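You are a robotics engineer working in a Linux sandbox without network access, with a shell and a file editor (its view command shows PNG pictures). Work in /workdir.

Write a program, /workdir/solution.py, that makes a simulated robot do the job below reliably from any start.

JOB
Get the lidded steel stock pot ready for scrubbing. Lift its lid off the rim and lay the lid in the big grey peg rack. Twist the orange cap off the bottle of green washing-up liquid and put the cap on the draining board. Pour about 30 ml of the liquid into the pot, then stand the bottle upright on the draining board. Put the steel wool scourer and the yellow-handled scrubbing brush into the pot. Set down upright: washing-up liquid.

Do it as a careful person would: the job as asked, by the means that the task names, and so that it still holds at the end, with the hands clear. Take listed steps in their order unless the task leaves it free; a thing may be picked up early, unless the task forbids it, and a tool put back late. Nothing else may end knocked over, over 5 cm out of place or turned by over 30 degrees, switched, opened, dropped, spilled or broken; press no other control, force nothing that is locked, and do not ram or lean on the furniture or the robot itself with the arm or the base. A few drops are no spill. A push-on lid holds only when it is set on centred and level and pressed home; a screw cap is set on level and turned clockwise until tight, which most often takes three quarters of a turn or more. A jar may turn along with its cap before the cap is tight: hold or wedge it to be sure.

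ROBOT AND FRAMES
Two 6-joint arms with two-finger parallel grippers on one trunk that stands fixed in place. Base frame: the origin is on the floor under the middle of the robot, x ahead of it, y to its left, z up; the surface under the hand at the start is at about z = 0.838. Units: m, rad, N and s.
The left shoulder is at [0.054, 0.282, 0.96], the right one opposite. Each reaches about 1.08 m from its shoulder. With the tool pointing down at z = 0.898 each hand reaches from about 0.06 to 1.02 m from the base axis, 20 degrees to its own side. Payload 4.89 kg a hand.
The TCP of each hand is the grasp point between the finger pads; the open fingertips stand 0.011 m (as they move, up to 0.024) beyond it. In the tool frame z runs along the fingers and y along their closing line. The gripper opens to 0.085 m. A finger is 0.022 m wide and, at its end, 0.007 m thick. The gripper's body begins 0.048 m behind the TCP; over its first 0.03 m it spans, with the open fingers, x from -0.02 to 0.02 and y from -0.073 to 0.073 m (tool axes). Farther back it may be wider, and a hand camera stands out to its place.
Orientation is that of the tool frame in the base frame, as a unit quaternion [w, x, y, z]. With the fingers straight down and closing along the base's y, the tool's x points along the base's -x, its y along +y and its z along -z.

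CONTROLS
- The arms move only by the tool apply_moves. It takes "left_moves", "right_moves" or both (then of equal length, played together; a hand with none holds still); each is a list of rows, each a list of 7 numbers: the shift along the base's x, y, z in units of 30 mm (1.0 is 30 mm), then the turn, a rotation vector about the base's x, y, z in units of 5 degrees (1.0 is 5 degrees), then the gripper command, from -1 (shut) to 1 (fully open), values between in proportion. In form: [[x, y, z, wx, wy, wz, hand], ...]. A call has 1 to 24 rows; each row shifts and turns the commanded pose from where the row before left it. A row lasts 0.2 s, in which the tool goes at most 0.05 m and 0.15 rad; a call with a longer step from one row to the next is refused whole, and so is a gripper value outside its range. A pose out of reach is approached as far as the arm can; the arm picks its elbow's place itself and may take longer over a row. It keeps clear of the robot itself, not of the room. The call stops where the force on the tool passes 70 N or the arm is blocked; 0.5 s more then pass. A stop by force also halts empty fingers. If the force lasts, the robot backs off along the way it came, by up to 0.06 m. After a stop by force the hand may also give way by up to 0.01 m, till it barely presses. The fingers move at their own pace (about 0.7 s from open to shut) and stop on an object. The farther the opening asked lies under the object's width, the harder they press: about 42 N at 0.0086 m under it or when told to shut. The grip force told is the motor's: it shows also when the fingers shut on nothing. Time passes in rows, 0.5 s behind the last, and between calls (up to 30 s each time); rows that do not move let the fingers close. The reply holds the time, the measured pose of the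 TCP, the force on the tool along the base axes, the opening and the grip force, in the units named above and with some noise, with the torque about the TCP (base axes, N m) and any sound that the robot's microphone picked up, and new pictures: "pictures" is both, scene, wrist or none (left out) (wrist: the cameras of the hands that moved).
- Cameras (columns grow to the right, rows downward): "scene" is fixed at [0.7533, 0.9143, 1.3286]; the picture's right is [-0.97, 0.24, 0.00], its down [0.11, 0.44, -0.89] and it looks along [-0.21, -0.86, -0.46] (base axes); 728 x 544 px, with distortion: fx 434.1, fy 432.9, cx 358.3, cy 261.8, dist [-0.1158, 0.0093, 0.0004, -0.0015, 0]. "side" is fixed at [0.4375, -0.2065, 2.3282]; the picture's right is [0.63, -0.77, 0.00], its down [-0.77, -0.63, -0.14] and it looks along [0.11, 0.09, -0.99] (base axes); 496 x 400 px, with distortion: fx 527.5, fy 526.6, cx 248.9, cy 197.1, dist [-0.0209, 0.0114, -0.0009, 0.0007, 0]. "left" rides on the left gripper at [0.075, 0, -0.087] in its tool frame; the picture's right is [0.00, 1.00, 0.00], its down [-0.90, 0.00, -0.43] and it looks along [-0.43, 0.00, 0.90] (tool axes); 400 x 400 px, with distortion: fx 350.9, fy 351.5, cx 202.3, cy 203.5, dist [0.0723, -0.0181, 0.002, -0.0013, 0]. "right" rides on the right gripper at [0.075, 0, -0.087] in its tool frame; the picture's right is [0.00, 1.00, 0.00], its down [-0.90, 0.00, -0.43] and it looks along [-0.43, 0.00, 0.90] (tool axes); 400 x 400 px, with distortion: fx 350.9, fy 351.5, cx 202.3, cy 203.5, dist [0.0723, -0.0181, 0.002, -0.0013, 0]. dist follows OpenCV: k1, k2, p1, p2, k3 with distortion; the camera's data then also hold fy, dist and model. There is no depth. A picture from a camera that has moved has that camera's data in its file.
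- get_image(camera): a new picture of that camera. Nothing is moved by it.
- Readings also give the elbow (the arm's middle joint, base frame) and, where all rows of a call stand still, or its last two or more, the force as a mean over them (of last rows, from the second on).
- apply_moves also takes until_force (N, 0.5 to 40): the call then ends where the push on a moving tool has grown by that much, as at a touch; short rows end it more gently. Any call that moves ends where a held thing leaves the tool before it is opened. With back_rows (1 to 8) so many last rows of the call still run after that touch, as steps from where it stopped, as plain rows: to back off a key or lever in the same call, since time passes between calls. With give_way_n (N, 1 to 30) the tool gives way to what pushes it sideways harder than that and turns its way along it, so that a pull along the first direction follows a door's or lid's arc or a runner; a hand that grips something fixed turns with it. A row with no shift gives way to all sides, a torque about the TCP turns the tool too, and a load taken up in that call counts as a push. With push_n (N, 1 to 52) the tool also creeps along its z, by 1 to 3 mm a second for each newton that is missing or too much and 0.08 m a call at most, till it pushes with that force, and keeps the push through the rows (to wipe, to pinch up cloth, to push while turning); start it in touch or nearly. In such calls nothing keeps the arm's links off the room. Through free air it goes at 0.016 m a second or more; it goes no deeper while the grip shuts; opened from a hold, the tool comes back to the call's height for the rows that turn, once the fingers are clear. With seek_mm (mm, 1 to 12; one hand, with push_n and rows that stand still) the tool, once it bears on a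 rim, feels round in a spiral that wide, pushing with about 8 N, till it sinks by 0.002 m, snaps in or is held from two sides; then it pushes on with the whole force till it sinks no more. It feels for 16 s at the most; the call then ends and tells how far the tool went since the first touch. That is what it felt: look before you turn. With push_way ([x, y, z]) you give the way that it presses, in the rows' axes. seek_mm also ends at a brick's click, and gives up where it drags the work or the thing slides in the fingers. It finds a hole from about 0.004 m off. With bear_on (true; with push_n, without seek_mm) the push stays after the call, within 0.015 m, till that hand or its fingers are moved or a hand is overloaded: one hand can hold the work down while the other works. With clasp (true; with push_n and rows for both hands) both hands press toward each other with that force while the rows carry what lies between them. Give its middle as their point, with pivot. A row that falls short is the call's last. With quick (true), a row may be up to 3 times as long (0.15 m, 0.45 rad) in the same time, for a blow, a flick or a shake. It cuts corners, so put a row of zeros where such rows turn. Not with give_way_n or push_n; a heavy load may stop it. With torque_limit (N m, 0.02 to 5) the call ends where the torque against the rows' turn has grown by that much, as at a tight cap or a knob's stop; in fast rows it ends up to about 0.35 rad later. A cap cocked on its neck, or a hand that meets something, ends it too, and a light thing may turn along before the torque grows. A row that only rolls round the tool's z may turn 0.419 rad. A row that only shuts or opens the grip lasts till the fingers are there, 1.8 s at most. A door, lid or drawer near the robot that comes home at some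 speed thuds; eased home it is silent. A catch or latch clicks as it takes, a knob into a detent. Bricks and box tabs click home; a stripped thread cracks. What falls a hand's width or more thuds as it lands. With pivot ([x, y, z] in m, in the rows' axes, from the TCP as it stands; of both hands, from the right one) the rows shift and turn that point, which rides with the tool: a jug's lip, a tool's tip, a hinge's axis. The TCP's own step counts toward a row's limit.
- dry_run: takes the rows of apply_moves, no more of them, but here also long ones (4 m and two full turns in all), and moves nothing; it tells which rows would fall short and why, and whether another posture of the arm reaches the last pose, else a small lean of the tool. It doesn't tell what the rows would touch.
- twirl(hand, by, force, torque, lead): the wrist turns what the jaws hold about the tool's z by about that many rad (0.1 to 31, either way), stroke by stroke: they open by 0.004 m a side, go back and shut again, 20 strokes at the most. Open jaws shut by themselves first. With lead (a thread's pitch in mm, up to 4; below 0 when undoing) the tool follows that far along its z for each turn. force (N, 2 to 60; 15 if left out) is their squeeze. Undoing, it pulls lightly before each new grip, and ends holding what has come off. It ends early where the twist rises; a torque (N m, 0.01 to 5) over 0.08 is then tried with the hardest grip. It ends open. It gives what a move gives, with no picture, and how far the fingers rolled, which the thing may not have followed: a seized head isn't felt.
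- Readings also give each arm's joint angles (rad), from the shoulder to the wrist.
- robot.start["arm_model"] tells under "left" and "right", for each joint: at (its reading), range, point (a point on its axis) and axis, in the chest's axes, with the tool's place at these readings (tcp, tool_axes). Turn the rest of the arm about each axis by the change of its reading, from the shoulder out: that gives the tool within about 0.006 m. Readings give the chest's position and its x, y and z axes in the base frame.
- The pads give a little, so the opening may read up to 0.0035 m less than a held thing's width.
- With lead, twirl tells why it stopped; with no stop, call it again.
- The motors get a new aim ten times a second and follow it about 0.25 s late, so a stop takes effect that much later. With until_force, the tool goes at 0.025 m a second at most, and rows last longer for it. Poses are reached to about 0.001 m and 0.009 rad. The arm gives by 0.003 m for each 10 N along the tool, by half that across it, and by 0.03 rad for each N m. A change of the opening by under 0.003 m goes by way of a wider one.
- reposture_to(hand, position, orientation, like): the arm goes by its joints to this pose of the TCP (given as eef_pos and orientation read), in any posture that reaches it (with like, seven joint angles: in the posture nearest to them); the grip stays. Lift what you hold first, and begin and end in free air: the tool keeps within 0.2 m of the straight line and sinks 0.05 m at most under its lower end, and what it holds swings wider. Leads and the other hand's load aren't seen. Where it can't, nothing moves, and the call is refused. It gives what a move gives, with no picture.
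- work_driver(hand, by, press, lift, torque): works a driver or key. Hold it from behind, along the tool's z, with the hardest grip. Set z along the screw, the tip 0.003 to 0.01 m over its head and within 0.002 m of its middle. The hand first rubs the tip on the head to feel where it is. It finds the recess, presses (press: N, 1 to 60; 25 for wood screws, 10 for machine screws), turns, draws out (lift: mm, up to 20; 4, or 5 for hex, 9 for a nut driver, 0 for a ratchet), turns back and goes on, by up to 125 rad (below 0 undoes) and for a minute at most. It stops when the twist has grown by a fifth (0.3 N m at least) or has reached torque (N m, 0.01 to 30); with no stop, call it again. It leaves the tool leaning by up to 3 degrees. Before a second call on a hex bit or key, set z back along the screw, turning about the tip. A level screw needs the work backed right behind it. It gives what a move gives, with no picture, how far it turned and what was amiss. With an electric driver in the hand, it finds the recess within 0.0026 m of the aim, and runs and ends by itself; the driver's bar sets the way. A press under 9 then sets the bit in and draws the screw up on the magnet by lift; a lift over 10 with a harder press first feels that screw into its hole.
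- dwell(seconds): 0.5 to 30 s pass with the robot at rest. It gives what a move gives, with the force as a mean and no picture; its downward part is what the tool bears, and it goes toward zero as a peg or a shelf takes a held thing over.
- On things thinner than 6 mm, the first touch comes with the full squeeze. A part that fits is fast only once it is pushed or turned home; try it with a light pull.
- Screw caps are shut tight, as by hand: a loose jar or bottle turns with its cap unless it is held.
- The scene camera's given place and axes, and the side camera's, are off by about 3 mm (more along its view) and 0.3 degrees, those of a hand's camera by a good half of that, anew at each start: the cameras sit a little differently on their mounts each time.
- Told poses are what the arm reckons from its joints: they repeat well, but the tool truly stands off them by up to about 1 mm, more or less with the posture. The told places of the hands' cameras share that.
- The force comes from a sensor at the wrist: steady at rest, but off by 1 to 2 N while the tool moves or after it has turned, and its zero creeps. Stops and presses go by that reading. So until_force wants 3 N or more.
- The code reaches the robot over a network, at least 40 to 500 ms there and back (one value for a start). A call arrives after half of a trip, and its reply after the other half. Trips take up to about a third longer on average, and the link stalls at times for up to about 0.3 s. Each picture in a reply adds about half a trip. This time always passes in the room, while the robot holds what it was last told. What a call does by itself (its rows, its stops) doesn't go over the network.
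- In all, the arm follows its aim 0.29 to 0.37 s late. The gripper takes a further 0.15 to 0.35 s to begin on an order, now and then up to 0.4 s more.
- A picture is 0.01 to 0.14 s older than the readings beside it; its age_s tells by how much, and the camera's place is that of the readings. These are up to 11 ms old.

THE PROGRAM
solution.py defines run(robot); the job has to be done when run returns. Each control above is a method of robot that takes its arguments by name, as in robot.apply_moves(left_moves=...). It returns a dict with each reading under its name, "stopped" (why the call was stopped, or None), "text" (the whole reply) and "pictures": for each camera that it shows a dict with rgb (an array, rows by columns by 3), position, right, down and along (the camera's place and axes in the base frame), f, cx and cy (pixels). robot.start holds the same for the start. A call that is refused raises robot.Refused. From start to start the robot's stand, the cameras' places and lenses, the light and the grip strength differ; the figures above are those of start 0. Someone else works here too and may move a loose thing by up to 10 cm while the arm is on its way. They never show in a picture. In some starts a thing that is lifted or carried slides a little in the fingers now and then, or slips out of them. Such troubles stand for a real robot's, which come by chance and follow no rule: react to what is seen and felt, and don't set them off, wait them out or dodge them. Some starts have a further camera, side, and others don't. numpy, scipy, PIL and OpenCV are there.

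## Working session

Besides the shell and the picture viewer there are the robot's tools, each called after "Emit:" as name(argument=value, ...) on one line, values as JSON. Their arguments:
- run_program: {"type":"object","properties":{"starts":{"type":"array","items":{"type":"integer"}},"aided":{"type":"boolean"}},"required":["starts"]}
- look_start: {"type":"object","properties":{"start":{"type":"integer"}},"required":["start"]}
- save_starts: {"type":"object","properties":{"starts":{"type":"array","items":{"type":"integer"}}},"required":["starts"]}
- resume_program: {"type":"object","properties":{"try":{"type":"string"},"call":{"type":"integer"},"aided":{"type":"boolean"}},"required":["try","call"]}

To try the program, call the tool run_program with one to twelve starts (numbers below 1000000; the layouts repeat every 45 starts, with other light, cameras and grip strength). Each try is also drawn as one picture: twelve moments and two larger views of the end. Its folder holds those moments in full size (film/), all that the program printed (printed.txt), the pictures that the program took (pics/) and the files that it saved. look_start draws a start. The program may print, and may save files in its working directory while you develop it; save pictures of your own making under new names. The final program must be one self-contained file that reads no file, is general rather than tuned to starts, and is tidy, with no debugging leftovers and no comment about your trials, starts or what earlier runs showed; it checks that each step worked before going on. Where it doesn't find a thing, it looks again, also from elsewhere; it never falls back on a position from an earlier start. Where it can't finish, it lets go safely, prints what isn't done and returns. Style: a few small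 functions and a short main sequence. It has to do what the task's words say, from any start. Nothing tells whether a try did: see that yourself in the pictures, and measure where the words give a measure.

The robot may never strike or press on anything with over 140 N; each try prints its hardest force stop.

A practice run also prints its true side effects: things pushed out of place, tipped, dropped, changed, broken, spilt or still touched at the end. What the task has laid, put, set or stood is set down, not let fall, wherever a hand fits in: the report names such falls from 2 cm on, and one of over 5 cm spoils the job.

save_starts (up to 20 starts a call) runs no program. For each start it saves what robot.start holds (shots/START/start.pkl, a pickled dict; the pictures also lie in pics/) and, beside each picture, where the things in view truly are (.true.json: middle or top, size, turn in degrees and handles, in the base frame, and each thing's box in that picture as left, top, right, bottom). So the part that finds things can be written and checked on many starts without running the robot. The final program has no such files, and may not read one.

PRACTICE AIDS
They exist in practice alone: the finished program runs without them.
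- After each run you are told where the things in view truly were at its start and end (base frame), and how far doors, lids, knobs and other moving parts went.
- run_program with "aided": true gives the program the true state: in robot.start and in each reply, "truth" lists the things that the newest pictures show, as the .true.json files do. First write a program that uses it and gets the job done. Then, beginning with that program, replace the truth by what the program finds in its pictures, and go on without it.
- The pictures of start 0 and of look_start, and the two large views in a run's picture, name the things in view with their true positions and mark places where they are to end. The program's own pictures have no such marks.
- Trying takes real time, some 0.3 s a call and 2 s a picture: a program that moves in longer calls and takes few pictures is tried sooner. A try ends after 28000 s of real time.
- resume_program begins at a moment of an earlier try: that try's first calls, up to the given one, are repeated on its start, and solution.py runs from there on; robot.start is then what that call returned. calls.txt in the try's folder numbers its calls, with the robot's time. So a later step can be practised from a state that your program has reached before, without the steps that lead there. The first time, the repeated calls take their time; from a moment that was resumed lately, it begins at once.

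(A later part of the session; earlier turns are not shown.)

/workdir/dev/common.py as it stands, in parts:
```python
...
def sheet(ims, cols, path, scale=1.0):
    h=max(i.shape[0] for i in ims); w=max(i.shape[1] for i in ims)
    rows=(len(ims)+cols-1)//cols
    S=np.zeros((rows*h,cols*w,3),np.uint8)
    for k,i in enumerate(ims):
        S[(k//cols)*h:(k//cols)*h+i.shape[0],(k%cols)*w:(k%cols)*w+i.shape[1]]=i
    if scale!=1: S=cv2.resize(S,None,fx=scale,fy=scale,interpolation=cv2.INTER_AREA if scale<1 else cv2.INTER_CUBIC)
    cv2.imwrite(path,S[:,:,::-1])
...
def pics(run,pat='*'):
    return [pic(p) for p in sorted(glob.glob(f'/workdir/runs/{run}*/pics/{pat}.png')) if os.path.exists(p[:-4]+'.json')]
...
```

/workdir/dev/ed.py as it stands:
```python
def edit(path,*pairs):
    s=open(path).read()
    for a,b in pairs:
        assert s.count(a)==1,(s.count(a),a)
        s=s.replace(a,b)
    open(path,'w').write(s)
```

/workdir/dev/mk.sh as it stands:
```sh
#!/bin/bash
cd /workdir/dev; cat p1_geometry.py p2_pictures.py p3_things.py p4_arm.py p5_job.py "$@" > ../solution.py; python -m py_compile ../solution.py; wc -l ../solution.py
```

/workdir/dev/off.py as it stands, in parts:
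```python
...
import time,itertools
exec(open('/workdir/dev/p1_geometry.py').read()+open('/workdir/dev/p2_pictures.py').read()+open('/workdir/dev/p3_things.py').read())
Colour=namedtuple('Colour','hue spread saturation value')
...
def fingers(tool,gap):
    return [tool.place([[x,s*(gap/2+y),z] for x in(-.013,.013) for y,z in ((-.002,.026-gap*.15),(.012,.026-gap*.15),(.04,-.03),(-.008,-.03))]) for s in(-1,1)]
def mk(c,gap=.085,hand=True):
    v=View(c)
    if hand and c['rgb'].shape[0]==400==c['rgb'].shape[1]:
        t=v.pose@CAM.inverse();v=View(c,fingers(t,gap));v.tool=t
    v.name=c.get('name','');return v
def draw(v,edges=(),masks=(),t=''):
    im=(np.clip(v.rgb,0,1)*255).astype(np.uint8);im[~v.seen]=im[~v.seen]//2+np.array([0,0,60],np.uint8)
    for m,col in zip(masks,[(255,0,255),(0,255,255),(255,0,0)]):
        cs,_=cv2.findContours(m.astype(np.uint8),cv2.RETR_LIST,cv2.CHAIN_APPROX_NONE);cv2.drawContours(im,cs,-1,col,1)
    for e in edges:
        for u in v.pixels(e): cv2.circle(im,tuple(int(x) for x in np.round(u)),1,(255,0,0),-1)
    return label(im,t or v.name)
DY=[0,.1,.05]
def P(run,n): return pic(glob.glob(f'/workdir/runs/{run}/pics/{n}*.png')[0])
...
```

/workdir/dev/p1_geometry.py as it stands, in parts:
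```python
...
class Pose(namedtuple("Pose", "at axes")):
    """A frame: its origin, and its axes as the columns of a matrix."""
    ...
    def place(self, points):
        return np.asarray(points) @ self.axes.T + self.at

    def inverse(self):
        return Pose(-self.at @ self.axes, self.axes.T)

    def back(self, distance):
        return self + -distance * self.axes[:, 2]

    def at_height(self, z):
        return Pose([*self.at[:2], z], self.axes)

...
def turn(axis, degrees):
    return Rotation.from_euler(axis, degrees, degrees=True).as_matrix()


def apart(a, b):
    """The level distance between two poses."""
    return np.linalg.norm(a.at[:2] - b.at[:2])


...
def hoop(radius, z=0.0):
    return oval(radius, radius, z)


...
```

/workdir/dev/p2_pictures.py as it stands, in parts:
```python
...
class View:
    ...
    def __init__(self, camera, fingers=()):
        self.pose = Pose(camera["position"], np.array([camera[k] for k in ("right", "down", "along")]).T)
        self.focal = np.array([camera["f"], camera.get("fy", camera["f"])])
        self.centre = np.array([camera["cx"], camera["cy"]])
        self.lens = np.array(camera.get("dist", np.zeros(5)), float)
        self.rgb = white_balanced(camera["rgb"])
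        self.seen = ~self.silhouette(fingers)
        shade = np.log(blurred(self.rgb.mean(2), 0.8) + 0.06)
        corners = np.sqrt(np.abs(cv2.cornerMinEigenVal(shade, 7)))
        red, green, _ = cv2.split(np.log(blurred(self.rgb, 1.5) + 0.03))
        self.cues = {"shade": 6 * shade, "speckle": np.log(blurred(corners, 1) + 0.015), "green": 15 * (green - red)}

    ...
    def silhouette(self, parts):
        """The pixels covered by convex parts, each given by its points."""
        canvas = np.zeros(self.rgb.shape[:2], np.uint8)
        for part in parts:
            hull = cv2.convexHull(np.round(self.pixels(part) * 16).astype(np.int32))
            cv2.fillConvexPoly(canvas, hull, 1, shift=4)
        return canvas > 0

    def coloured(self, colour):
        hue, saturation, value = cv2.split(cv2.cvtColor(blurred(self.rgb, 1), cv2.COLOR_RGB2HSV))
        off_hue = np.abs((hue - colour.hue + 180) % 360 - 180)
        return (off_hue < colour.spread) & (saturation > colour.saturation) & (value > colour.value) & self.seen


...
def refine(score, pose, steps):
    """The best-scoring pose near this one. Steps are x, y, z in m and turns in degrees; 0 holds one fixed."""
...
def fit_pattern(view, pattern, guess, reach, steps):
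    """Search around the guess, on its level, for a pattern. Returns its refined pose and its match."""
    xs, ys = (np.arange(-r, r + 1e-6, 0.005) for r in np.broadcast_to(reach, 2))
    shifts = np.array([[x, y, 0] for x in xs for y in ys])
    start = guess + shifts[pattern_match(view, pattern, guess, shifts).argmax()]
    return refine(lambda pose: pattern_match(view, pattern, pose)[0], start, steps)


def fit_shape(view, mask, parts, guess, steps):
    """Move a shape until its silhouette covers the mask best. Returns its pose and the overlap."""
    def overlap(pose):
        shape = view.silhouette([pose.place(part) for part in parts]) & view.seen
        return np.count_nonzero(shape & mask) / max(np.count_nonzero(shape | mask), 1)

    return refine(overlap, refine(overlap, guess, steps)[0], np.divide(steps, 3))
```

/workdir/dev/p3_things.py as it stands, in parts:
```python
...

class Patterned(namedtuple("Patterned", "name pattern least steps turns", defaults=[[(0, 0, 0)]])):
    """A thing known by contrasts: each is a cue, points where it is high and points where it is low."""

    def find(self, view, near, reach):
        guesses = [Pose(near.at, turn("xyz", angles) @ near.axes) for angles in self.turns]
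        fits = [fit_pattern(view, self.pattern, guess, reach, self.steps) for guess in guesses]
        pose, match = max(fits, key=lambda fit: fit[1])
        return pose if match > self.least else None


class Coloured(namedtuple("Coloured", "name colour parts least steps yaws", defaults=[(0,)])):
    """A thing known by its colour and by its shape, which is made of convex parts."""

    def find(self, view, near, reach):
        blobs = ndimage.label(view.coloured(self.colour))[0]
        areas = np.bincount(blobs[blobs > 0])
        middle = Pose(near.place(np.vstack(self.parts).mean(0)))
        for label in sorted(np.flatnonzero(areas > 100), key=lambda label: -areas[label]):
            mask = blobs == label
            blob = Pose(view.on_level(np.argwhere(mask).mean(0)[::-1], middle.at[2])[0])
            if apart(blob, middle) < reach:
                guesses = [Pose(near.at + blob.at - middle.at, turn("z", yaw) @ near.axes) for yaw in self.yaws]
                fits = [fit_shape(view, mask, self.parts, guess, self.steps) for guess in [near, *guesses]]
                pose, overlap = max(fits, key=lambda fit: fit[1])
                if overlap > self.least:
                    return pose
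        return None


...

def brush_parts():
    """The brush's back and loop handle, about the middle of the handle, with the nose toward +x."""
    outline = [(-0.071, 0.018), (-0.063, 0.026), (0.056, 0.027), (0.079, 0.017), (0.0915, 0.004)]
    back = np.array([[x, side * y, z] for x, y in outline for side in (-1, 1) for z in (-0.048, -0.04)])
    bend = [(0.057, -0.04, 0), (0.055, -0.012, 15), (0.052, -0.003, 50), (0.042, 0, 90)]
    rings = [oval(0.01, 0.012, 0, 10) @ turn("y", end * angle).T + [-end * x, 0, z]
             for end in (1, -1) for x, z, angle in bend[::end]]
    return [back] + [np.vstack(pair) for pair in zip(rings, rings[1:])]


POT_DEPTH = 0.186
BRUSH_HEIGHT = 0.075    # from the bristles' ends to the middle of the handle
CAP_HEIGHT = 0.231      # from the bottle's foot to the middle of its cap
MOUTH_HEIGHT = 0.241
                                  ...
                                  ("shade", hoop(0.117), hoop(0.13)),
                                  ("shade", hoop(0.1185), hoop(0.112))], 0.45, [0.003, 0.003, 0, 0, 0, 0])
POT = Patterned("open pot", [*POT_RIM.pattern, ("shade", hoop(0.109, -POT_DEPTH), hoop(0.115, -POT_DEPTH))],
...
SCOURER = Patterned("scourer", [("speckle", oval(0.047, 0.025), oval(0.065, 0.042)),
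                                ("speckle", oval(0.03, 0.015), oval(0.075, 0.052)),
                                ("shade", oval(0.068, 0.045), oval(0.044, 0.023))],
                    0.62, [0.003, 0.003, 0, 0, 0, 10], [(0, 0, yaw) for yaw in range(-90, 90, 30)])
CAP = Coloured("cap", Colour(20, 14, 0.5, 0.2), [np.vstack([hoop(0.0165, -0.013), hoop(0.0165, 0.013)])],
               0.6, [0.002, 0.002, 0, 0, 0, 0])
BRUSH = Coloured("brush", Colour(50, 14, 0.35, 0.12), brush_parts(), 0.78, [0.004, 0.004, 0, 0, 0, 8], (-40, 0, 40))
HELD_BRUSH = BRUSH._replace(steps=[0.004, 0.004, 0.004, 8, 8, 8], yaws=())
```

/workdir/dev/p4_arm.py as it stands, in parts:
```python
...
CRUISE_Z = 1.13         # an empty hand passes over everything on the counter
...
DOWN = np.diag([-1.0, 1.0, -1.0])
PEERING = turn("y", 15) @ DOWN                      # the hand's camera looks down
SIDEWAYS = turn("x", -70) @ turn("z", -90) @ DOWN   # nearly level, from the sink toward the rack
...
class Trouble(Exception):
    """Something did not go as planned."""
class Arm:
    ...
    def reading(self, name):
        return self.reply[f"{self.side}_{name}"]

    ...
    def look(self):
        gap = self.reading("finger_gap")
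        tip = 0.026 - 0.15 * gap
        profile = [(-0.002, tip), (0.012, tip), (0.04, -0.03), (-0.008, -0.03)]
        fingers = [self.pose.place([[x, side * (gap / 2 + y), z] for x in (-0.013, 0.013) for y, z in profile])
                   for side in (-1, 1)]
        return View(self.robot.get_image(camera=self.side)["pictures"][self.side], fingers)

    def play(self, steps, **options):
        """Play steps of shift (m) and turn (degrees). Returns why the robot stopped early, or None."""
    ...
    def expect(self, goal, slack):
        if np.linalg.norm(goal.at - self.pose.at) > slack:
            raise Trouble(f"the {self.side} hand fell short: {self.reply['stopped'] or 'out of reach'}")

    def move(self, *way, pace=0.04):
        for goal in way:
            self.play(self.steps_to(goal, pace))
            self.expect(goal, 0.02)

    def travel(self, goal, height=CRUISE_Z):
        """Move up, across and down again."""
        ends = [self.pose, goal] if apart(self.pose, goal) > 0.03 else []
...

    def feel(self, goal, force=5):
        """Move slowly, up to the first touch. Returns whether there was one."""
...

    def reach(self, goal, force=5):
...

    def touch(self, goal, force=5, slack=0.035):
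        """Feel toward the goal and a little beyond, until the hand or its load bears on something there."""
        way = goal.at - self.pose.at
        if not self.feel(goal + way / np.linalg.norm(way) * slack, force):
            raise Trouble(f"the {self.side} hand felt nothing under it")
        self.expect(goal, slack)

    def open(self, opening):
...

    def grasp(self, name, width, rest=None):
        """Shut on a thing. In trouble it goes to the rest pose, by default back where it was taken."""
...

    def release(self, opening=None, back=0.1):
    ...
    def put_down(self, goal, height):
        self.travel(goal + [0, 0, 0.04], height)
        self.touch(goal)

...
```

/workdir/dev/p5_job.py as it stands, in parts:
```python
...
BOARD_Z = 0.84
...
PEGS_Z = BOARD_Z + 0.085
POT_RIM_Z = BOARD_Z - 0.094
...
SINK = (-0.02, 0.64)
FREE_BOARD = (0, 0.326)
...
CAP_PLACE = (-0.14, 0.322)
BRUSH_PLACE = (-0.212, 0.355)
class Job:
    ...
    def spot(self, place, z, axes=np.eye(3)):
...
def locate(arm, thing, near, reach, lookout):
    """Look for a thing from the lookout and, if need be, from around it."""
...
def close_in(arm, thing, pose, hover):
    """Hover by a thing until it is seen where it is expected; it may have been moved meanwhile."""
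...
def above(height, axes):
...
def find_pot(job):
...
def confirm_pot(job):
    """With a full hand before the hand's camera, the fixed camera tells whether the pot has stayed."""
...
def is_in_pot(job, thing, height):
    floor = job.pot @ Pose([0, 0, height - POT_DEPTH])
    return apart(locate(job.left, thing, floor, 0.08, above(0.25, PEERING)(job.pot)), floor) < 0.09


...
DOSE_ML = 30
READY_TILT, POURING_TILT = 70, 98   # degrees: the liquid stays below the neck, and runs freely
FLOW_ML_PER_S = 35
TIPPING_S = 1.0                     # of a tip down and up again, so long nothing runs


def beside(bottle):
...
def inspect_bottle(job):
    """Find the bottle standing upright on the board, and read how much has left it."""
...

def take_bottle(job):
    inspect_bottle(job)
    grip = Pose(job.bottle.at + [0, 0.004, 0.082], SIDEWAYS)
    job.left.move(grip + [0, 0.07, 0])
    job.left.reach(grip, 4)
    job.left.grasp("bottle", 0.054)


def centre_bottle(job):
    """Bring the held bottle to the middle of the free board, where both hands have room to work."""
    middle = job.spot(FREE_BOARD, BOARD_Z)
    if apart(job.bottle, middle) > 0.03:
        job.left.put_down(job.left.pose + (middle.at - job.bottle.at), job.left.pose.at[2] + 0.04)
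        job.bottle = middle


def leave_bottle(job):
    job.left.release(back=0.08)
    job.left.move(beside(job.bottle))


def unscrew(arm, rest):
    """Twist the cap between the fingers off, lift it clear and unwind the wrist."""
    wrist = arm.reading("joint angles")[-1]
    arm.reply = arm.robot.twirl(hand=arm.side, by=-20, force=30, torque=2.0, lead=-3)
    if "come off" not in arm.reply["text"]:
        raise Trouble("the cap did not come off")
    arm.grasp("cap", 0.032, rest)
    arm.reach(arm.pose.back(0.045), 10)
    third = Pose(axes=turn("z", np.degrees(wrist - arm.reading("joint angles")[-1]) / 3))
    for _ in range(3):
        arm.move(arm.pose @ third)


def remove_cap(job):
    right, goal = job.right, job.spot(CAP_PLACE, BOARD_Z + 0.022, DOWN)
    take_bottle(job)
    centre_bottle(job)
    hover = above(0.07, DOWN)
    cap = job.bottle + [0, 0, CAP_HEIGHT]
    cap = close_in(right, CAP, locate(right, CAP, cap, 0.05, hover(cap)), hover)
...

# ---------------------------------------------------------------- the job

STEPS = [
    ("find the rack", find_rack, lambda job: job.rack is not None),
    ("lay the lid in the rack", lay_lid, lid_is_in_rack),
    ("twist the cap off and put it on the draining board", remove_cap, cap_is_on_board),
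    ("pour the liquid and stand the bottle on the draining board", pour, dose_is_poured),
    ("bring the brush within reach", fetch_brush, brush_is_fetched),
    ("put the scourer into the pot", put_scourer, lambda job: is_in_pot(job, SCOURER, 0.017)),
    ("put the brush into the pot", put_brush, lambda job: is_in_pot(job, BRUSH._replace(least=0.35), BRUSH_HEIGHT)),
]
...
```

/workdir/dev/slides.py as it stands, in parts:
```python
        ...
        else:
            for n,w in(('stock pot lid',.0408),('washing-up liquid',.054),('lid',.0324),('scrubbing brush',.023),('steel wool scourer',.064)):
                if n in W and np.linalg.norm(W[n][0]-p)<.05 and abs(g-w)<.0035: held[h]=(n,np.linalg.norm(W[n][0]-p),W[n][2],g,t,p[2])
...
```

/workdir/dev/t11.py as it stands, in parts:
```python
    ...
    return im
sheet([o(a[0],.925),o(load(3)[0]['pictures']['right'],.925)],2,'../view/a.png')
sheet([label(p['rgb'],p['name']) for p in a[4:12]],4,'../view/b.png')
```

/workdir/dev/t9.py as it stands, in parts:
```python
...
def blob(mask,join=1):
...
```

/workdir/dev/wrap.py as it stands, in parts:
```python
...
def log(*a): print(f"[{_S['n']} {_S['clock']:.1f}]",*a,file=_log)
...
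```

```bash
cd /workdir/dev; python - <<'E'
from ed import edit
s=open('p2_pictures.py').read()
s=s[:s.index('def fit_shape')]+'''def fit_shape(view, mask, parts, guesses, steps):
    """Move a shape until its silhouette covers the mask best. Returns its pose and the overlap."""
    def overlap(pose):
        shape = view.silhouette([pose.place(part) for part in parts]) & view.seen
        return np.count_nonzero(shape & mask) / np.count_nonzero(shape | mask)

    rough, _ = best_of(refine(overlap, guess, steps) for guess in sorted(guesses, key=overlap)[-6:])
    return refine(overlap, rough, np.divide(steps, -2))


def best_of(fits):
    return max(fits, key=lambda fit: fit[1])
'''
open('p2_pictures.py','w').write(s)
edit('p3_things.py',
('''        guesses = [Pose(near.at, turn("xyz", angles) @ near.axes) for angles in self.turns]
        fits = [fit_pattern(view, self.pattern, guess, reach, self.steps) for guess in guesses]
        pose, match = max(fits, key=lambda fit: fit[1])
''','''        guesses = [near @ Pose(axes=turn("xyz", angles)) for angles in self.turns]
        pose, match = best_of(fit_pattern(view, self.pattern, guess, reach, self.steps) for guess in guesses)
'''),
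('least steps yaws", defaults=[(0,)]','least steps turns", defaults=[[(0, 0, 0)]]'),
('''        middle = Pose(near.place(np.vstack(self.parts).mean(0)))
''','''        offset = np.vstack(self.parts).mean(0)
        middle = near @ Pose(offset)
'''),
('''middle.at[2])[0])
''','''middle.at[2])[0], near.axes)
'''),
('''                guesses = [Pose(near.at + blob.at - middle.at, turn("z", yaw) @ near.axes) for yaw in self.yaws]
                fits = [fit_shape(view, mask, self.parts, guess, self.steps) for guess in [near, *guesses]]
                pose, overlap = max(fits, key=lambda fit: fit[1])
''','''                guesses = [blob @ Pose(axes=turn("xyz", angles)) @ Pose(-offset) for angles in self.turns]
                pose, overlap = fit_shape(view, mask, self.parts, [near, *guesses], self.steps)
'''),
('''0.78, [0.004, 0.004, 0, 0, 0, 8], (-40, 0, 40))
HELD_BRUSH = BRUSH._replace(steps=[0.004, 0.004, 0.004, 8, 8, 8], yaws=())
''','''0.6, [0.005, 0.005, 0.005, 10, 10, 10],
                 [(roll, 0, yaw) for roll in (-80, 0, 80) for yaw in range(0, 360, 30)])
'''))
E
cat > t13.py <<'E'
from off import *
import sys
for run in sys.argv[1:]:
  seen=set()
  for c in pics(run,'*t'):
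    T=c.get('truth',{}).get('scrubbing brush')
    key=tuple(np.round(c['position'],2))
    if c['name'][:3]=='000' or key in seen: continue
    seen.add(key)
    v=mk(c,.045 if 'right' in c['name'] else .06)
    if v.coloured(BRUSH.colour).sum()<3500: continue
    D=np.array([0,DY[int(run.split('start')[1])%3],0]);x,y,z=v.tool.at-D
    near=Pose(D+[.45,.0,1.0 if y<-.08 else .915 if y<.2 else .64],turn('z',-90 if y<.2 else 0));t=time.time()
    fs=fit_shape;R=[]
    def fit_shape(*a): R.append(fs(*a));return R[-1]
    BRUSH.find(v,near,.6);fit_shape=fs
    if R: p,m=R[0];print(run,c['name'],(v.tool.at-D).round(2),f'{m:.2f}',(p.place([.01,0,-.033])-D).round(3),f'y{p.yaw:.0f} t{p.tilt:.0f} {time.time()-t:.1f}s',T and (T['centre'],T['tilt']) or '')
E
python t13.py 011_start1 012_start7 012_start2| head -48
```

```text
(no output)
```

```bash
cd /workdir/dev; python t13.py 012_start7 2>&1 | tail; python - <<'E'
from off import *
ps=pics('012_start7','*t');print(len(ps),[int(mk(c).coloured(BRUSH.colour).sum()) for c in ps])
E
```

```text
35 [1440, 1235, 1993, 0, 0, 0, 730, 849, 841, 857, 3396, 3294, 0, 0, 852, 851, 847, 857, 847, 847, 8712, 18455, 29466, 46829, 26848, 0, 2899, 0, 1410, 0, 0, 0, 12228, 28906, 7214]
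```

```bash
cd /workdir/dev; sed -i 's/^import sys/import sys,off/; s/fs=fit_shape;R=\[\]/R=[]/; s/def fit_shape(\*a): R.append(fs(\*a));return R\[-1\]/off.fit_shape=lambda *a:(R.append(fit_shape(*a)),R[-1])[1]/; s/;fit_shape=fs//' t13.py; python t13.py 012_start7 012_start2 011_start1 011_start3 | cut -c5- | head -48
```

```text
start7 112_right [ 0.56 -0.38  1.17] 0.96 [ 0.754 -0.415  0.968] y-89 t3 0.6s 
start7 114_right [ 0.64 -0.4   1.07] 0.83 [ 0.759 -0.387  0.972] y37 t104 0.7s 
start7 116_right [ 0.7  -0.4   1.03] 0.82 [ 0.773 -0.388  0.959] y53 t101 0.8s 
start7 126_right [0.42 0.04 0.95] 0.84 [0.392 0.067 0.916] y-163 t31 0.8s 
start7 136_right [0.35 0.04 0.96] 0.82 [0.438 0.054 0.88 ] y48 t103 0.8s 
start7 183_left [0.42 0.04 1.05] 0.86 [0.433 0.047 0.868] y78 t39 0.6s 
start7 185_left [0.43 0.04 0.96] 0.95 [0.427 0.029 0.879] y-97 t12 0.6s 
start2 112_right [ 0.55 -0.38  1.17] 0.96 [ 0.755 -0.416  0.971] y-89 t4 0.6s 
start2 114_right [ 0.65 -0.4   1.07] 0.83 [ 0.762 -0.387  0.974] y39 t104 0.9s 
start2 116_right [ 0.7  -0.4   1.03] 0.81 [ 0.768 -0.386  0.969] y-150 t108 1.0s 
start2 126_right [0.41 0.04 0.95] 0.90 [0.409 0.052 0.912] y89 t24 1.3s 
start2 136_right [0.34 0.04 0.96] 0.82 [0.437 0.06  0.886] y41 t105 0.8s 
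start2 181_left [0.42 0.04 1.05] 0.87 [0.43  0.054 0.875] y83 t39 0.9s 
start2 183_left [0.43 0.04 0.96] 0.95 [0.427 0.035 0.883] y-94 t11 1.0s 
start2 203_left [0.52 0.31 1.02] 0.53 [0.477 0.164 0.6  ] y-24 t3 1.6s 
start2 208_left [0.66 0.36 1.02] 0.64 [0.453 0.205 0.646] y107 t65 0.7s 
start2 212_left [0.57 0.26 1.04] 0.52 [0.425 0.167 0.646] y26 t47 0.7s 
start2 236_left [0.48 0.09 1.07] 0.59 [0.467 0.193 0.863] y97 t51 0.5s 
start2 257_left [0.66 0.37 1.02] 0.64 [0.446 0.199 0.631] y88 t77 0.6s 
start2 271_left [0.6  0.31 1.  ] 0.71 [0.475 0.202 0.749] y148 t66 0.9s 
start2 320_left [0.6  0.31 1.  ] 0.71 [0.484 0.211 0.765] y147 t50 1.1s 
start2 333_left [0.48 0.09 1.07] 0.58 [0.462 0.19  0.864] y105 t45 0.9s 
start2 350_left [0.52 0.32 1.02] 0.53 [0.476 0.168 0.609] y-23 t5 1.3s 
start2 359_left [0.57 0.27 1.04] 0.60 [0.466 0.19  0.762] y4 t70 0.7s 
start1 114_right [ 0.55 -0.37  1.17] 0.95 [ 0.758 -0.416  0.972] y-93 t3 0.6s 
start1 116_right [ 0.65 -0.41  1.07] 0.83 [ 0.763 -0.389  0.976] y44 t102 0.7s 
start1 119_right [ 0.71 -0.41  1.03] 0.82 [ 0.745 -0.402  0.993] y130 t74 0.7s 
start1 127_right [ 0.43 -0.17  1.04] 0.82 [ 0.437 -0.15   1.032] y147 t41 0.8s 
start1 137_right [ 0.36 -0.17  1.04] 0.66 [ 0.478 -0.183  0.961] y-74 t78 0.8s 
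start1 142_right [ 0.28 -0.17  1.06] 0.68 [ 0.481 -0.16   0.947] y62 t15 1.0s 
start1 146_right [ 0.42 -0.12  1.06] 0.51 [ 0.468 -0.123  0.961] y171 t51 2.3s 
start1 159_left [0.75 0.13 1.13] 0.84 [0.975 0.138 0.883] y93 t21 0.6s 
start1 194_left [ 0.43 -0.17  1.13] 0.93 [ 0.467 -0.177  0.957] y-92 t50 0.8s 
start1 196_left [ 0.47 -0.17  1.04] 0.81 [ 0.474 -0.175  0.98 ] y-87 t37 1.0s 
start1 215_left [ 0.44 -0.17  1.13] 0.85 [ 0.455 -0.176  0.944] y-91 t72 1.1s 
start1 218_left [ 0.36 -0.17  1.15] 0.91 [ 0.451 -0.176  0.953] y-89 t80 1.2s 
start1 220_left [ 0.5  -0.12  1.15] 0.75 [ 0.464 -0.162  1.   ] y-97 t28 0.6s 
start1 222_left [ 0.46 -0.16  1.04] 0.67 [ 0.466 -0.183  0.948] y-91 t43 0.9s 
start1 238_left [ 0.36 -0.17  1.15] 0.90 [ 0.451 -0.175  0.953] y-88 t80 1.0s 
start3 113_right [ 0.55 -0.37  1.17] 0.95 [ 0.756 -0.415  0.971] y-90 t3 0.7s 
start3 115_right [ 0.65 -0.4   1.07] 0.83 [ 0.761 -0.387  0.974] y41 t104 0.6s 
start3 118_right [ 0.7  -0.41  1.03] 0.81 [ 0.759 -0.41   0.977] y-94 t95 0.7s 
start3 126_right [ 0.43 -0.17  1.04] 0.88 [ 0.43  -0.147  1.03 ] y148 t60 1.0s 
start3 136_right [ 0.36 -0.17  1.04] 0.73 [ 0.501 -0.177  0.937] y105 t68 0.9s 
start3 141_right [ 0.28 -0.17  1.06] 0.77 [ 0.542 -0.18   0.92 ] y-102 t60 0.9s 
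start3 145_right [ 0.42 -0.12  1.06] 0.50 [ 0.429 -0.109  0.934] y160 t30 0.5s 
start3 150_right [ 0.33 -0.22  1.08] 0.70 [ 0.462 -0.153  0.96 ] y104 t64 0.6s 
```

```bash
cd /workdir/dev; python - <<'E'
from ed import edit
edit('p3_things.py',
('''def brush_parts():
    """The brush's back and loop handle, about the middle of the handle, with the nose toward +x."""''','''def brush_parts(handle):
    """The brush's back and loop handle, given the pose of the handle's middle; the nose points along x."""'''),
("    return [back] + [np.vstack(pair) for pair in zip(rings, rings[1:])]","    return [handle.place(part) for part in (back, *map(np.vstack, zip(rings, rings[1:])))]"),
('''brush_parts(), 0.6, [0.005, 0.005, 0.005, 10, 10, 10],
                 [(roll, 0, yaw) for roll in (-80, 0, 80) for yaw in range(0, 360, 30)])
''','''brush_parts(Pose([0, 0, BRUSH_HEIGHT])),
                 0.78, [0.004, 0.004, 0, 0, 0, 8], [(0, 0, yaw) for yaw in (-40, 0, 40)])
HELD_BRUSH = BRUSH._replace(parts=brush_parts(Pose()), steps=[0.004, 0.004, 0.004, 8, 8, 8], turns=[])
FALLEN_BRUSH = BRUSH._replace(name="fallen brush", parts=brush_parts(Pose([0, 0.03, 0.02], turn("x", -95))),
                              least=0.55, turns=[(0, 0, yaw) for yaw in range(0, 360, 30)])
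ANY_BRUSH = BRUSH._replace(least=0.35)
'''))
edit('p4_arm.py',('''        self.travel(goal + [0, 0, 0.04], height)
''','''        self.travel(goal + [0, 0, 0.06], height)
'''),
("def touch(self, goal, force=5, slack=0.035):","def touch(self, goal, force=5):"),
("* slack, force)","* 0.03, force)"),
('''under it")
        self.expect(goal, slack)''','''under it")
        self.expect(goal, 0.055)'''))
edit('p3_things.py',('hoop(0.112))], 0.45,','hoop(0.112))], 0.38,'))
s=open('p5_job.py').read()
a=s.index('def take_bottle');b=s.index('# ---------------------------------------------------------------- the job')
s=s[:a]+'''def take_bottle(job):
    """Grip the bottle. It is to stand in the middle of the free board, where both hands have room."""
    inspect_bottle(job)
    job.left.move(job.bottle @ BOTTLE_GRIP + [0, 0.07, 0])
    job.left.reach(job.bottle @ BOTTLE_GRIP, 4)
    job.left.grasp("bottle", 0.054, job.spot(FREE_BOARD, BOARD_Z) @ BOTTLE_GRIP)


def lift_bottle(arm):
    gap = arm.reading("finger_gap")
    arm.move(arm.pose + [0, 0, 0.09], pace=0.015)
    if abs(arm.reading("finger_gap") - gap) > 0.0012:   # it is held at its waist
        raise Trouble("the bottle has slid in the fingers")


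def stand_bottle(job):
    job.left.put_down(job.left.load.rest, job.left.pose.at[2])
    job.bottle = job.spot(FREE_BOARD, BOARD_Z)


def leave_bottle(job):
    job.left.release(back=0.08)
    job.left.move(beside(job.bottle))


def unscrew(arm, rest):
    """Twist the cap between the fingers off, and carry it over its place while the wrist unwinds."""
    wrist = arm.reading("joint angles")[-1]
    arm.reply = arm.robot.twirl(hand=arm.side, by=-20, force=30, torque=2.0, lead=-3)
    if "come off" not in arm.reply["text"]:
        raise Trouble("the cap did not come off")
    arm.grasp("cap", 0.032, rest)
    arm.reach(arm.pose.back(0.045), 10)
    lifted, wound = arm.pose, np.degrees(arm.reading("joint angles")[-1] - wrist)
    across = rest.at_height(lifted.at[2]).at - lifted.at
    arm.move(*[lifted @ Pose(axes=turn("z", -part * wound)) + part * across for part in (1 / 3, 2 / 3, 1)])


def remove_cap(job):
    right, goal, hover = job.right, job.spot(CAP_PLACE, BOARD_Z + 0.022, DOWN), above(0.07, DOWN)
    take_bottle(job)
    if apart(job.left.pose, job.left.load.rest) > 0.03:
        lift_bottle(job.left)
        stand_bottle(job)
    cap = job.bottle + [0, 0, CAP_HEIGHT]
    right.open(0.05)
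    cap = close_in(right, CAP, locate(right, CAP, cap, 0.05, hover(cap)), hover)
    right.reach(above(0.007, DOWN)(cap))
    unscrew(right, goal)
    right.put_down(goal, CRUISE_Z)
    right.release()
    leave_bottle(job)


def cap_is_on_board(job):
    place = job.spot(CAP_PLACE, BOARD_Z + 0.013)
    cap = locate(job.right, CAP, place, 0.2, above(0.11, DOWN)(place))
    job.right.travel(job.right.home)
    return abs(cap.at[1] - place.at[1]) < 0.06


def tip(arm, mouth, ml):
    """Tip the bottle about its mouth and back in one call, so that no delay can lengthen the pour."""
    duration = TIPPING_S + ml / FLOW_ML_PER_S
    times = np.arange(-0.6, duration + 0.2, 0.2)
    tilts = np.clip(40 * np.minimum(times, duration - times), 0, POURING_TILT - READY_TILT)
    arm.play(np.outer(np.diff(tilts), [0, 0, 0, 0, 1, 0]), pivot=(mouth.at - arm.pose.at).tolist())


def pour(job):
    left = job.left
    find_pot(job)
    take_bottle(job)
    lift_bottle(left)
    confirm_pot(job)
    upright = Pose(job.pot.at, SIDEWAYS).at_height(left.pose.at[2])
    mouth = Pose(job.pot.at + [-0.03, 0, 0.24], turn("y", READY_TILT))
    left.move(upright, mouth.back(MOUTH_HEIGHT) @ BOTTLE_GRIP)
    tip(left, mouth, DOSE_ML - job.poured)
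    left.move(upright)
    stand_bottle(job)
    leave_bottle(job)


def dose_is_poured(job):
    inspect_bottle(job)
    print(f"The bottle's level shows {job.poured:.0f} ml poured.")
    return job.poured > 0.83 * DOSE_ML


# ---------------------------------------------------------------- the scourer and the brush

SIDE_GRIP = Pose([0, 0, BRUSH_HEIGHT], turn("x", 60) @ DOWN).back(0.005)    # fits under the wall basket
TOP_GRIP = Pose([0, 0, BRUSH_HEIGHT - 0.002], DOWN)
ALONG_COUNTER = turn("z", -90)


def take_fallen_brush(arm, near, reach, lookout, rest):
    """Grip a brush that lies on its side across its back and bristles. Returns the grip."""
    brush, side = locate(arm, FALLEN_BRUSH, near, reach, lookout), 1
    if brush.yaw > 0:
        brush, side = brush @ Pose(axes=turn("z", 180)), -1
    grip = Pose([0, -0.025 * side, 0.04], near.axes.T @ lookout.axes)
    arm.open(0.065)
    arm.reach((brush @ grip).back(0.08))
    arm.feel(brush @ grip)
    arm.grasp("brush", 0.038, rest @ grip)
    return grip


def take_brush(arm, grip, near, reach, lookout, rest):
    """Grip the brush by its handle, or otherwise if it does not stand on its bristles. Returns the grip."""
    arm.open(0.045)
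    try:
        brush = locate(arm, BRUSH, near, reach, lookout)
    except Trouble:
        return take_fallen_brush(arm, near, reach, lookout, rest)
    for distance in (0.125, 0.055):
        brush = close_in(arm, BRUSH, brush, lambda pose: (pose @ grip).back(distance))
    arm.reach(brush @ grip, 4)
    arm.grasp("brush", 0.024, rest @ grip)
    return grip


def stand_brush(arm, place):
    """Set the brush on its bristles from the side grip, guiding it upright if it has rolled in the fingers."""
    goal, foot = place @ SIDE_GRIP, Pose([0, 0, -BRUSH_HEIGHT])
    handle = arm.pose @ (foot @ SIDE_GRIP).inverse()
    handle = HELD_BRUSH.find(arm.look(), handle, 0.1) or handle
    footed = arm.pose + (place.at - (handle @ foot).at)
    arm.move(footed + [0, 0, 0.025])
    arm.touch(footed, 4)
    arm.open(0.034)
    arm.feel(goal)
    arm.open(0.045)
    arm.reach(goal.back(0.05))


def fetch_brush(job):
    """Only the right hand reaches the brush and only the left the pot, so the brush is set down between them."""
    right, place = job.right, job.spot(BRUSH_PLACE, BOARD_Z, ALONG_COUNTER)
    lookout = job.spot((-0.08, -0.06), 1.17, turn("y", -30) @ ALONG_COUNTER @ DOWN)
    grip = take_brush(right, SIDE_GRIP, job.spot((0, 0), PEGS_Z, ALONG_COUNTER), 0.3, lookout, place)
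    goal, lifted = place @ grip, right.pose + [-0.07, 0, 0.045]
    right.move(right.pose + [-0.012, 0, 0.012], lifted, pace=0.012)
    right.move(lifted + [-0.03, 0, 0.07], goal.at_height(lifted.at[2] + 0.07), goal + [0, 0, 0.035], pace=0.03)
    if grip is SIDE_GRIP:
        stand_brush(right, place)
    else:
        right.touch(goal)
        right.release()


def brush_is_fetched(job):
    place = job.spot(BRUSH_PLACE, BOARD_Z, ALONG_COUNTER)
    brush = locate(job.right, ANY_BRUSH, place, 0.15, (place @ SIDE_GRIP).back(0.09) + [0, 0, 0.04])
    job.right.travel(job.right.home)
    return apart(brush, place) < 0.1


def lower_into_pot(job, hand, opening):
    """Set the load down on the pot's floor; the hand's pose is given from the middle of that floor."""
    left, axis = job.left, job.pot.axes[:, 2]
    goal = job.pot.back(POT_DEPTH) @ hand
    confirm_pot(job)
    left.move(goal + 0.4 * axis, goal + (POT_DEPTH + 0.03) * axis)
    left.touch(goal)
    left.release(opening, back=0.04)
    left.move(left.pose + 0.22 * axis)


def find_scourer(job):
    """Look for the scourer on the draining board, and failing that in the sink."""
    board, sink = job.spot(FREE_BOARD, BOARD_Z + 0.017), job.spot(SINK, POT_RIM_Z - POT_DEPTH + 0.017)
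    try:
        return locate(job.left, SCOURER, board, (0.24, 0.07), above(0.28, DOWN)(board + [0.03, 0.02, 0]))
    except Trouble:
        return locate(job.left, SCOURER, sink, 0.22, above(0.42, PEERING)(sink + [0.1, -0.08, 0]))


def scourer_grip(scourer):
    """From above, across its width, leaning so that the open fingers keep off the rack."""
    return Pose(scourer.at + [0, -0.002, 0.009], turn("x", -8) @ turn("z", (scourer.yaw + 90) % 180 - 90) @ DOWN)


def put_scourer(job):
    left = job.left
    find_pot(job)
    scourer = find_scourer(job)
    left.travel(scourer_grip(scourer).back(0.24), 1.0)
    for distance in (0.11, 0.05):
        scourer = close_in(left, SCOURER, scourer, lambda pose: scourer_grip(pose).back(distance))
    left.reach(scourer_grip(scourer))
    left.grasp("scourer", 0.064)
    left.move(left.pose.back(0.12), pace=0.025)
    left.move(left.pose.at_height(0.99) + [0, 0.1, 0])
    lower_into_pot(job, Pose([0.012, -0.042, 0.026], turn("x", -12) @ turn("y", 5) @ DOWN), 0.076)


def put_brush(job):
    left, place = job.left, job.spot(BRUSH_PLACE, BOARD_Z, ALONG_COUNTER)
    find_pot(job)
    grip = take_brush(left, TOP_GRIP, place, 0.15, (place @ TOP_GRIP).back(0.125), place)
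    left.move(left.pose.back(0.12), pace=0.02)
    lower_into_pot(job, Pose([0, 0.032, 0.005], turn("y", 5)) @ grip, left.reading("finger_gap") + 0.02)


'''+s[b:]
open('p5_job.py','w').write(s)
edit('p5_job.py',('''TIPPING_S = 1.0                     # of a tip down and up again, so long nothing runs
''','''TIPPING_S = 1.0                     # the part of a tip down and back in which nothing runs
BOTTLE_GRIP = Pose([0, 0.002, 0.082], SIDEWAYS)
'''),('BRUSH._replace(least=0.35), BRUSH_HEIGHT)','ANY_BRUSH, 0)'),
('job.pot @ Pose([0, 0, height - POT_DEPTH])','job.pot.back(POT_DEPTH - height)'),
('''    left.move(left.pose.back(0.12), pace=0.025)
    left.move(left.pose.at_height(0.99) + [0, 0.1, 0])
''','''    lifted = left.pose.back(0.12).at_height(BOARD_Z + 0.15)
    left.move(lifted, lifted + [0, 0.1, 0], pace=0.025)
'''))
E
cat > drop.py <<'E'
import pickle
_N=None
def _which(robot):
    for i in range(20):
        if np.allclose(_POS[i],robot.start['left_eef_pos'],atol=2e-3): return i
_play=Arm.play;_cnt={}
def _play2(self,steps,**k):
    if self.load:
        key=(self.load.name,self.side[0]);n=_cnt[key]=_cnt.get(key,-1)+1
        for nm,sd,at,frac in _PLAN.get(_N,()):
            if key==(nm,sd) and n==at:
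                j=int(len(steps)*frac);log('INJECT DROP',key)
                if j: _play(self,steps[:j],**k)
                load=self.load;self.open(min(.085,self.reading('finger_gap')+.012));self.load,self.opening=load,0
                return _play(self,np.zeros((3,6)))
    return _play(self,steps,**k)
Arm.play=_play2
_run2=run
def run(robot):
    global _N
    _N=_which(robot);log('START',_N,_PLAN.get(_N))
    STEPS[:]=[s for i,s in enumerate(STEPS) if i not in _SKIP.get(_N,())]
    _run2(robot)
E
python - <<'E'
from common import *
open('/workdir/dev/pos.py','w').write('_POS='+str([list(load(i)[0]['left_eef_pos']) for i in range(20)])+'\n')
E
cat > plan.py <<'E'
_PLAN={3:[('lid','l',1,1),('brush','r',2,.6)],8:[('brush','r',2,1),('scourer','l',1,.4)],9:[('bottle','l',2,.5),('brush','l',1,.5)],13:[('brush','r',3,.5),('scourer','l',2,1)],11:[('cap','r',5,.8),('brush','r',5,.8)]}
_SKIP={3:(2,3),8:(2,3),13:(2,3),11:(3,)}
E
./mk.sh wrap.py dry.py pos.py plan.py drop.py
cat > t13.py <<'E'
from off import *
import off
ims=[]
for n in('194','215','218','220'):
    v=mk(P('011_start1',n),.06);R=[]
    off.fit_shape=lambda *a:(R.append(fit_shape(*a)),R[-1])[1]
    FALLEN_BRUSH.find(v,Pose([.45,-.07,.925],turn('z',-90)),.2);p,m=R[0];print(n,round(m,2),p.at,round(p.yaw))
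    ims.append(draw(v,masks=[v.silhouette([p.place(x) for x in FALLEN_BRUSH.parts])],edges=[p.place([[x,-.025+s*.0325,.03] for x in np.linspace(-.011,.011,9) for s in(-1,1)])]))
sheet(ims,4,'../view/a.png',.8)
E
python t13.py
```

```text
861 ../solution.py
194 0.67 [ 0.4706 -0.0681  0.925 ] -94
215 0.77 [ 0.4592 -0.0667  0.925 ] -92
218 0.74 [ 0.4598 -0.066   0.925 ] -90
220 0.69 [ 0.4563 -0.0651  0.925 ] -88
```

View /workdir/view/a.png

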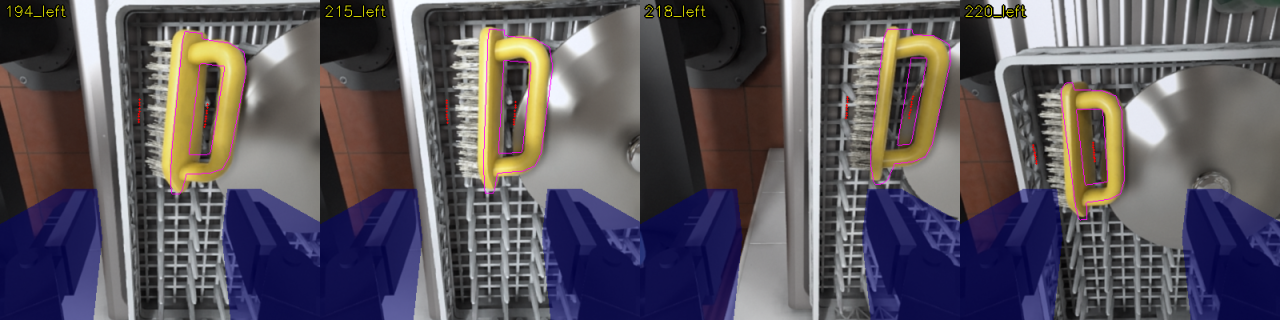

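```bash
cd /workdir; ls; ls dev runs | head -100; cat dev/mk.sh
```

```text
__pycache__
dev
pics
runs
shots
solution.py
start0
view
dev:
common.py
drop.py
dry.py
e1.py
e2.py
e3.py
e4.py
e5.py
e6.py
e7.py
e8.py
ed.py
k1.py
k2.py
kin.py
lg
lib0.py
mk.sh
off.py
p1_geometry.py
p2_pictures.py
p3_things.py
p4_arm.py
p5_job.py
plan.py
pos.py
slides.py
t1.py
t10.py
t11.py
t12.py
t13.py
t2.py
t3.py
t4.py
t5.py
t6.py
t7.py
t8.py
t9.py
wrap.py

runs:
002_start0
003_start0
004_start0
005_start0
006_start0
007_start0
008_start0
009_start1
009_start2
009_start3
009_start4
009_start5
009_start6
010_start1
010_start2
010_start3
010_start4
010_start5
010_start6
011_start1
011_start2
011_start3
012_start10
012_start11
012_start12
012_start13
012_start14
012_start15
012_start2
012_start7
012_start8
012_start9
#!/bin/bash
cd /workdir/dev; cat p1_geometry.py p2_pictures.py p3_things.py p4_arm.py p5_job.py "$@" > ../solution.py; python -m py_compile ../solution.py; wc -l ../solution.py
```

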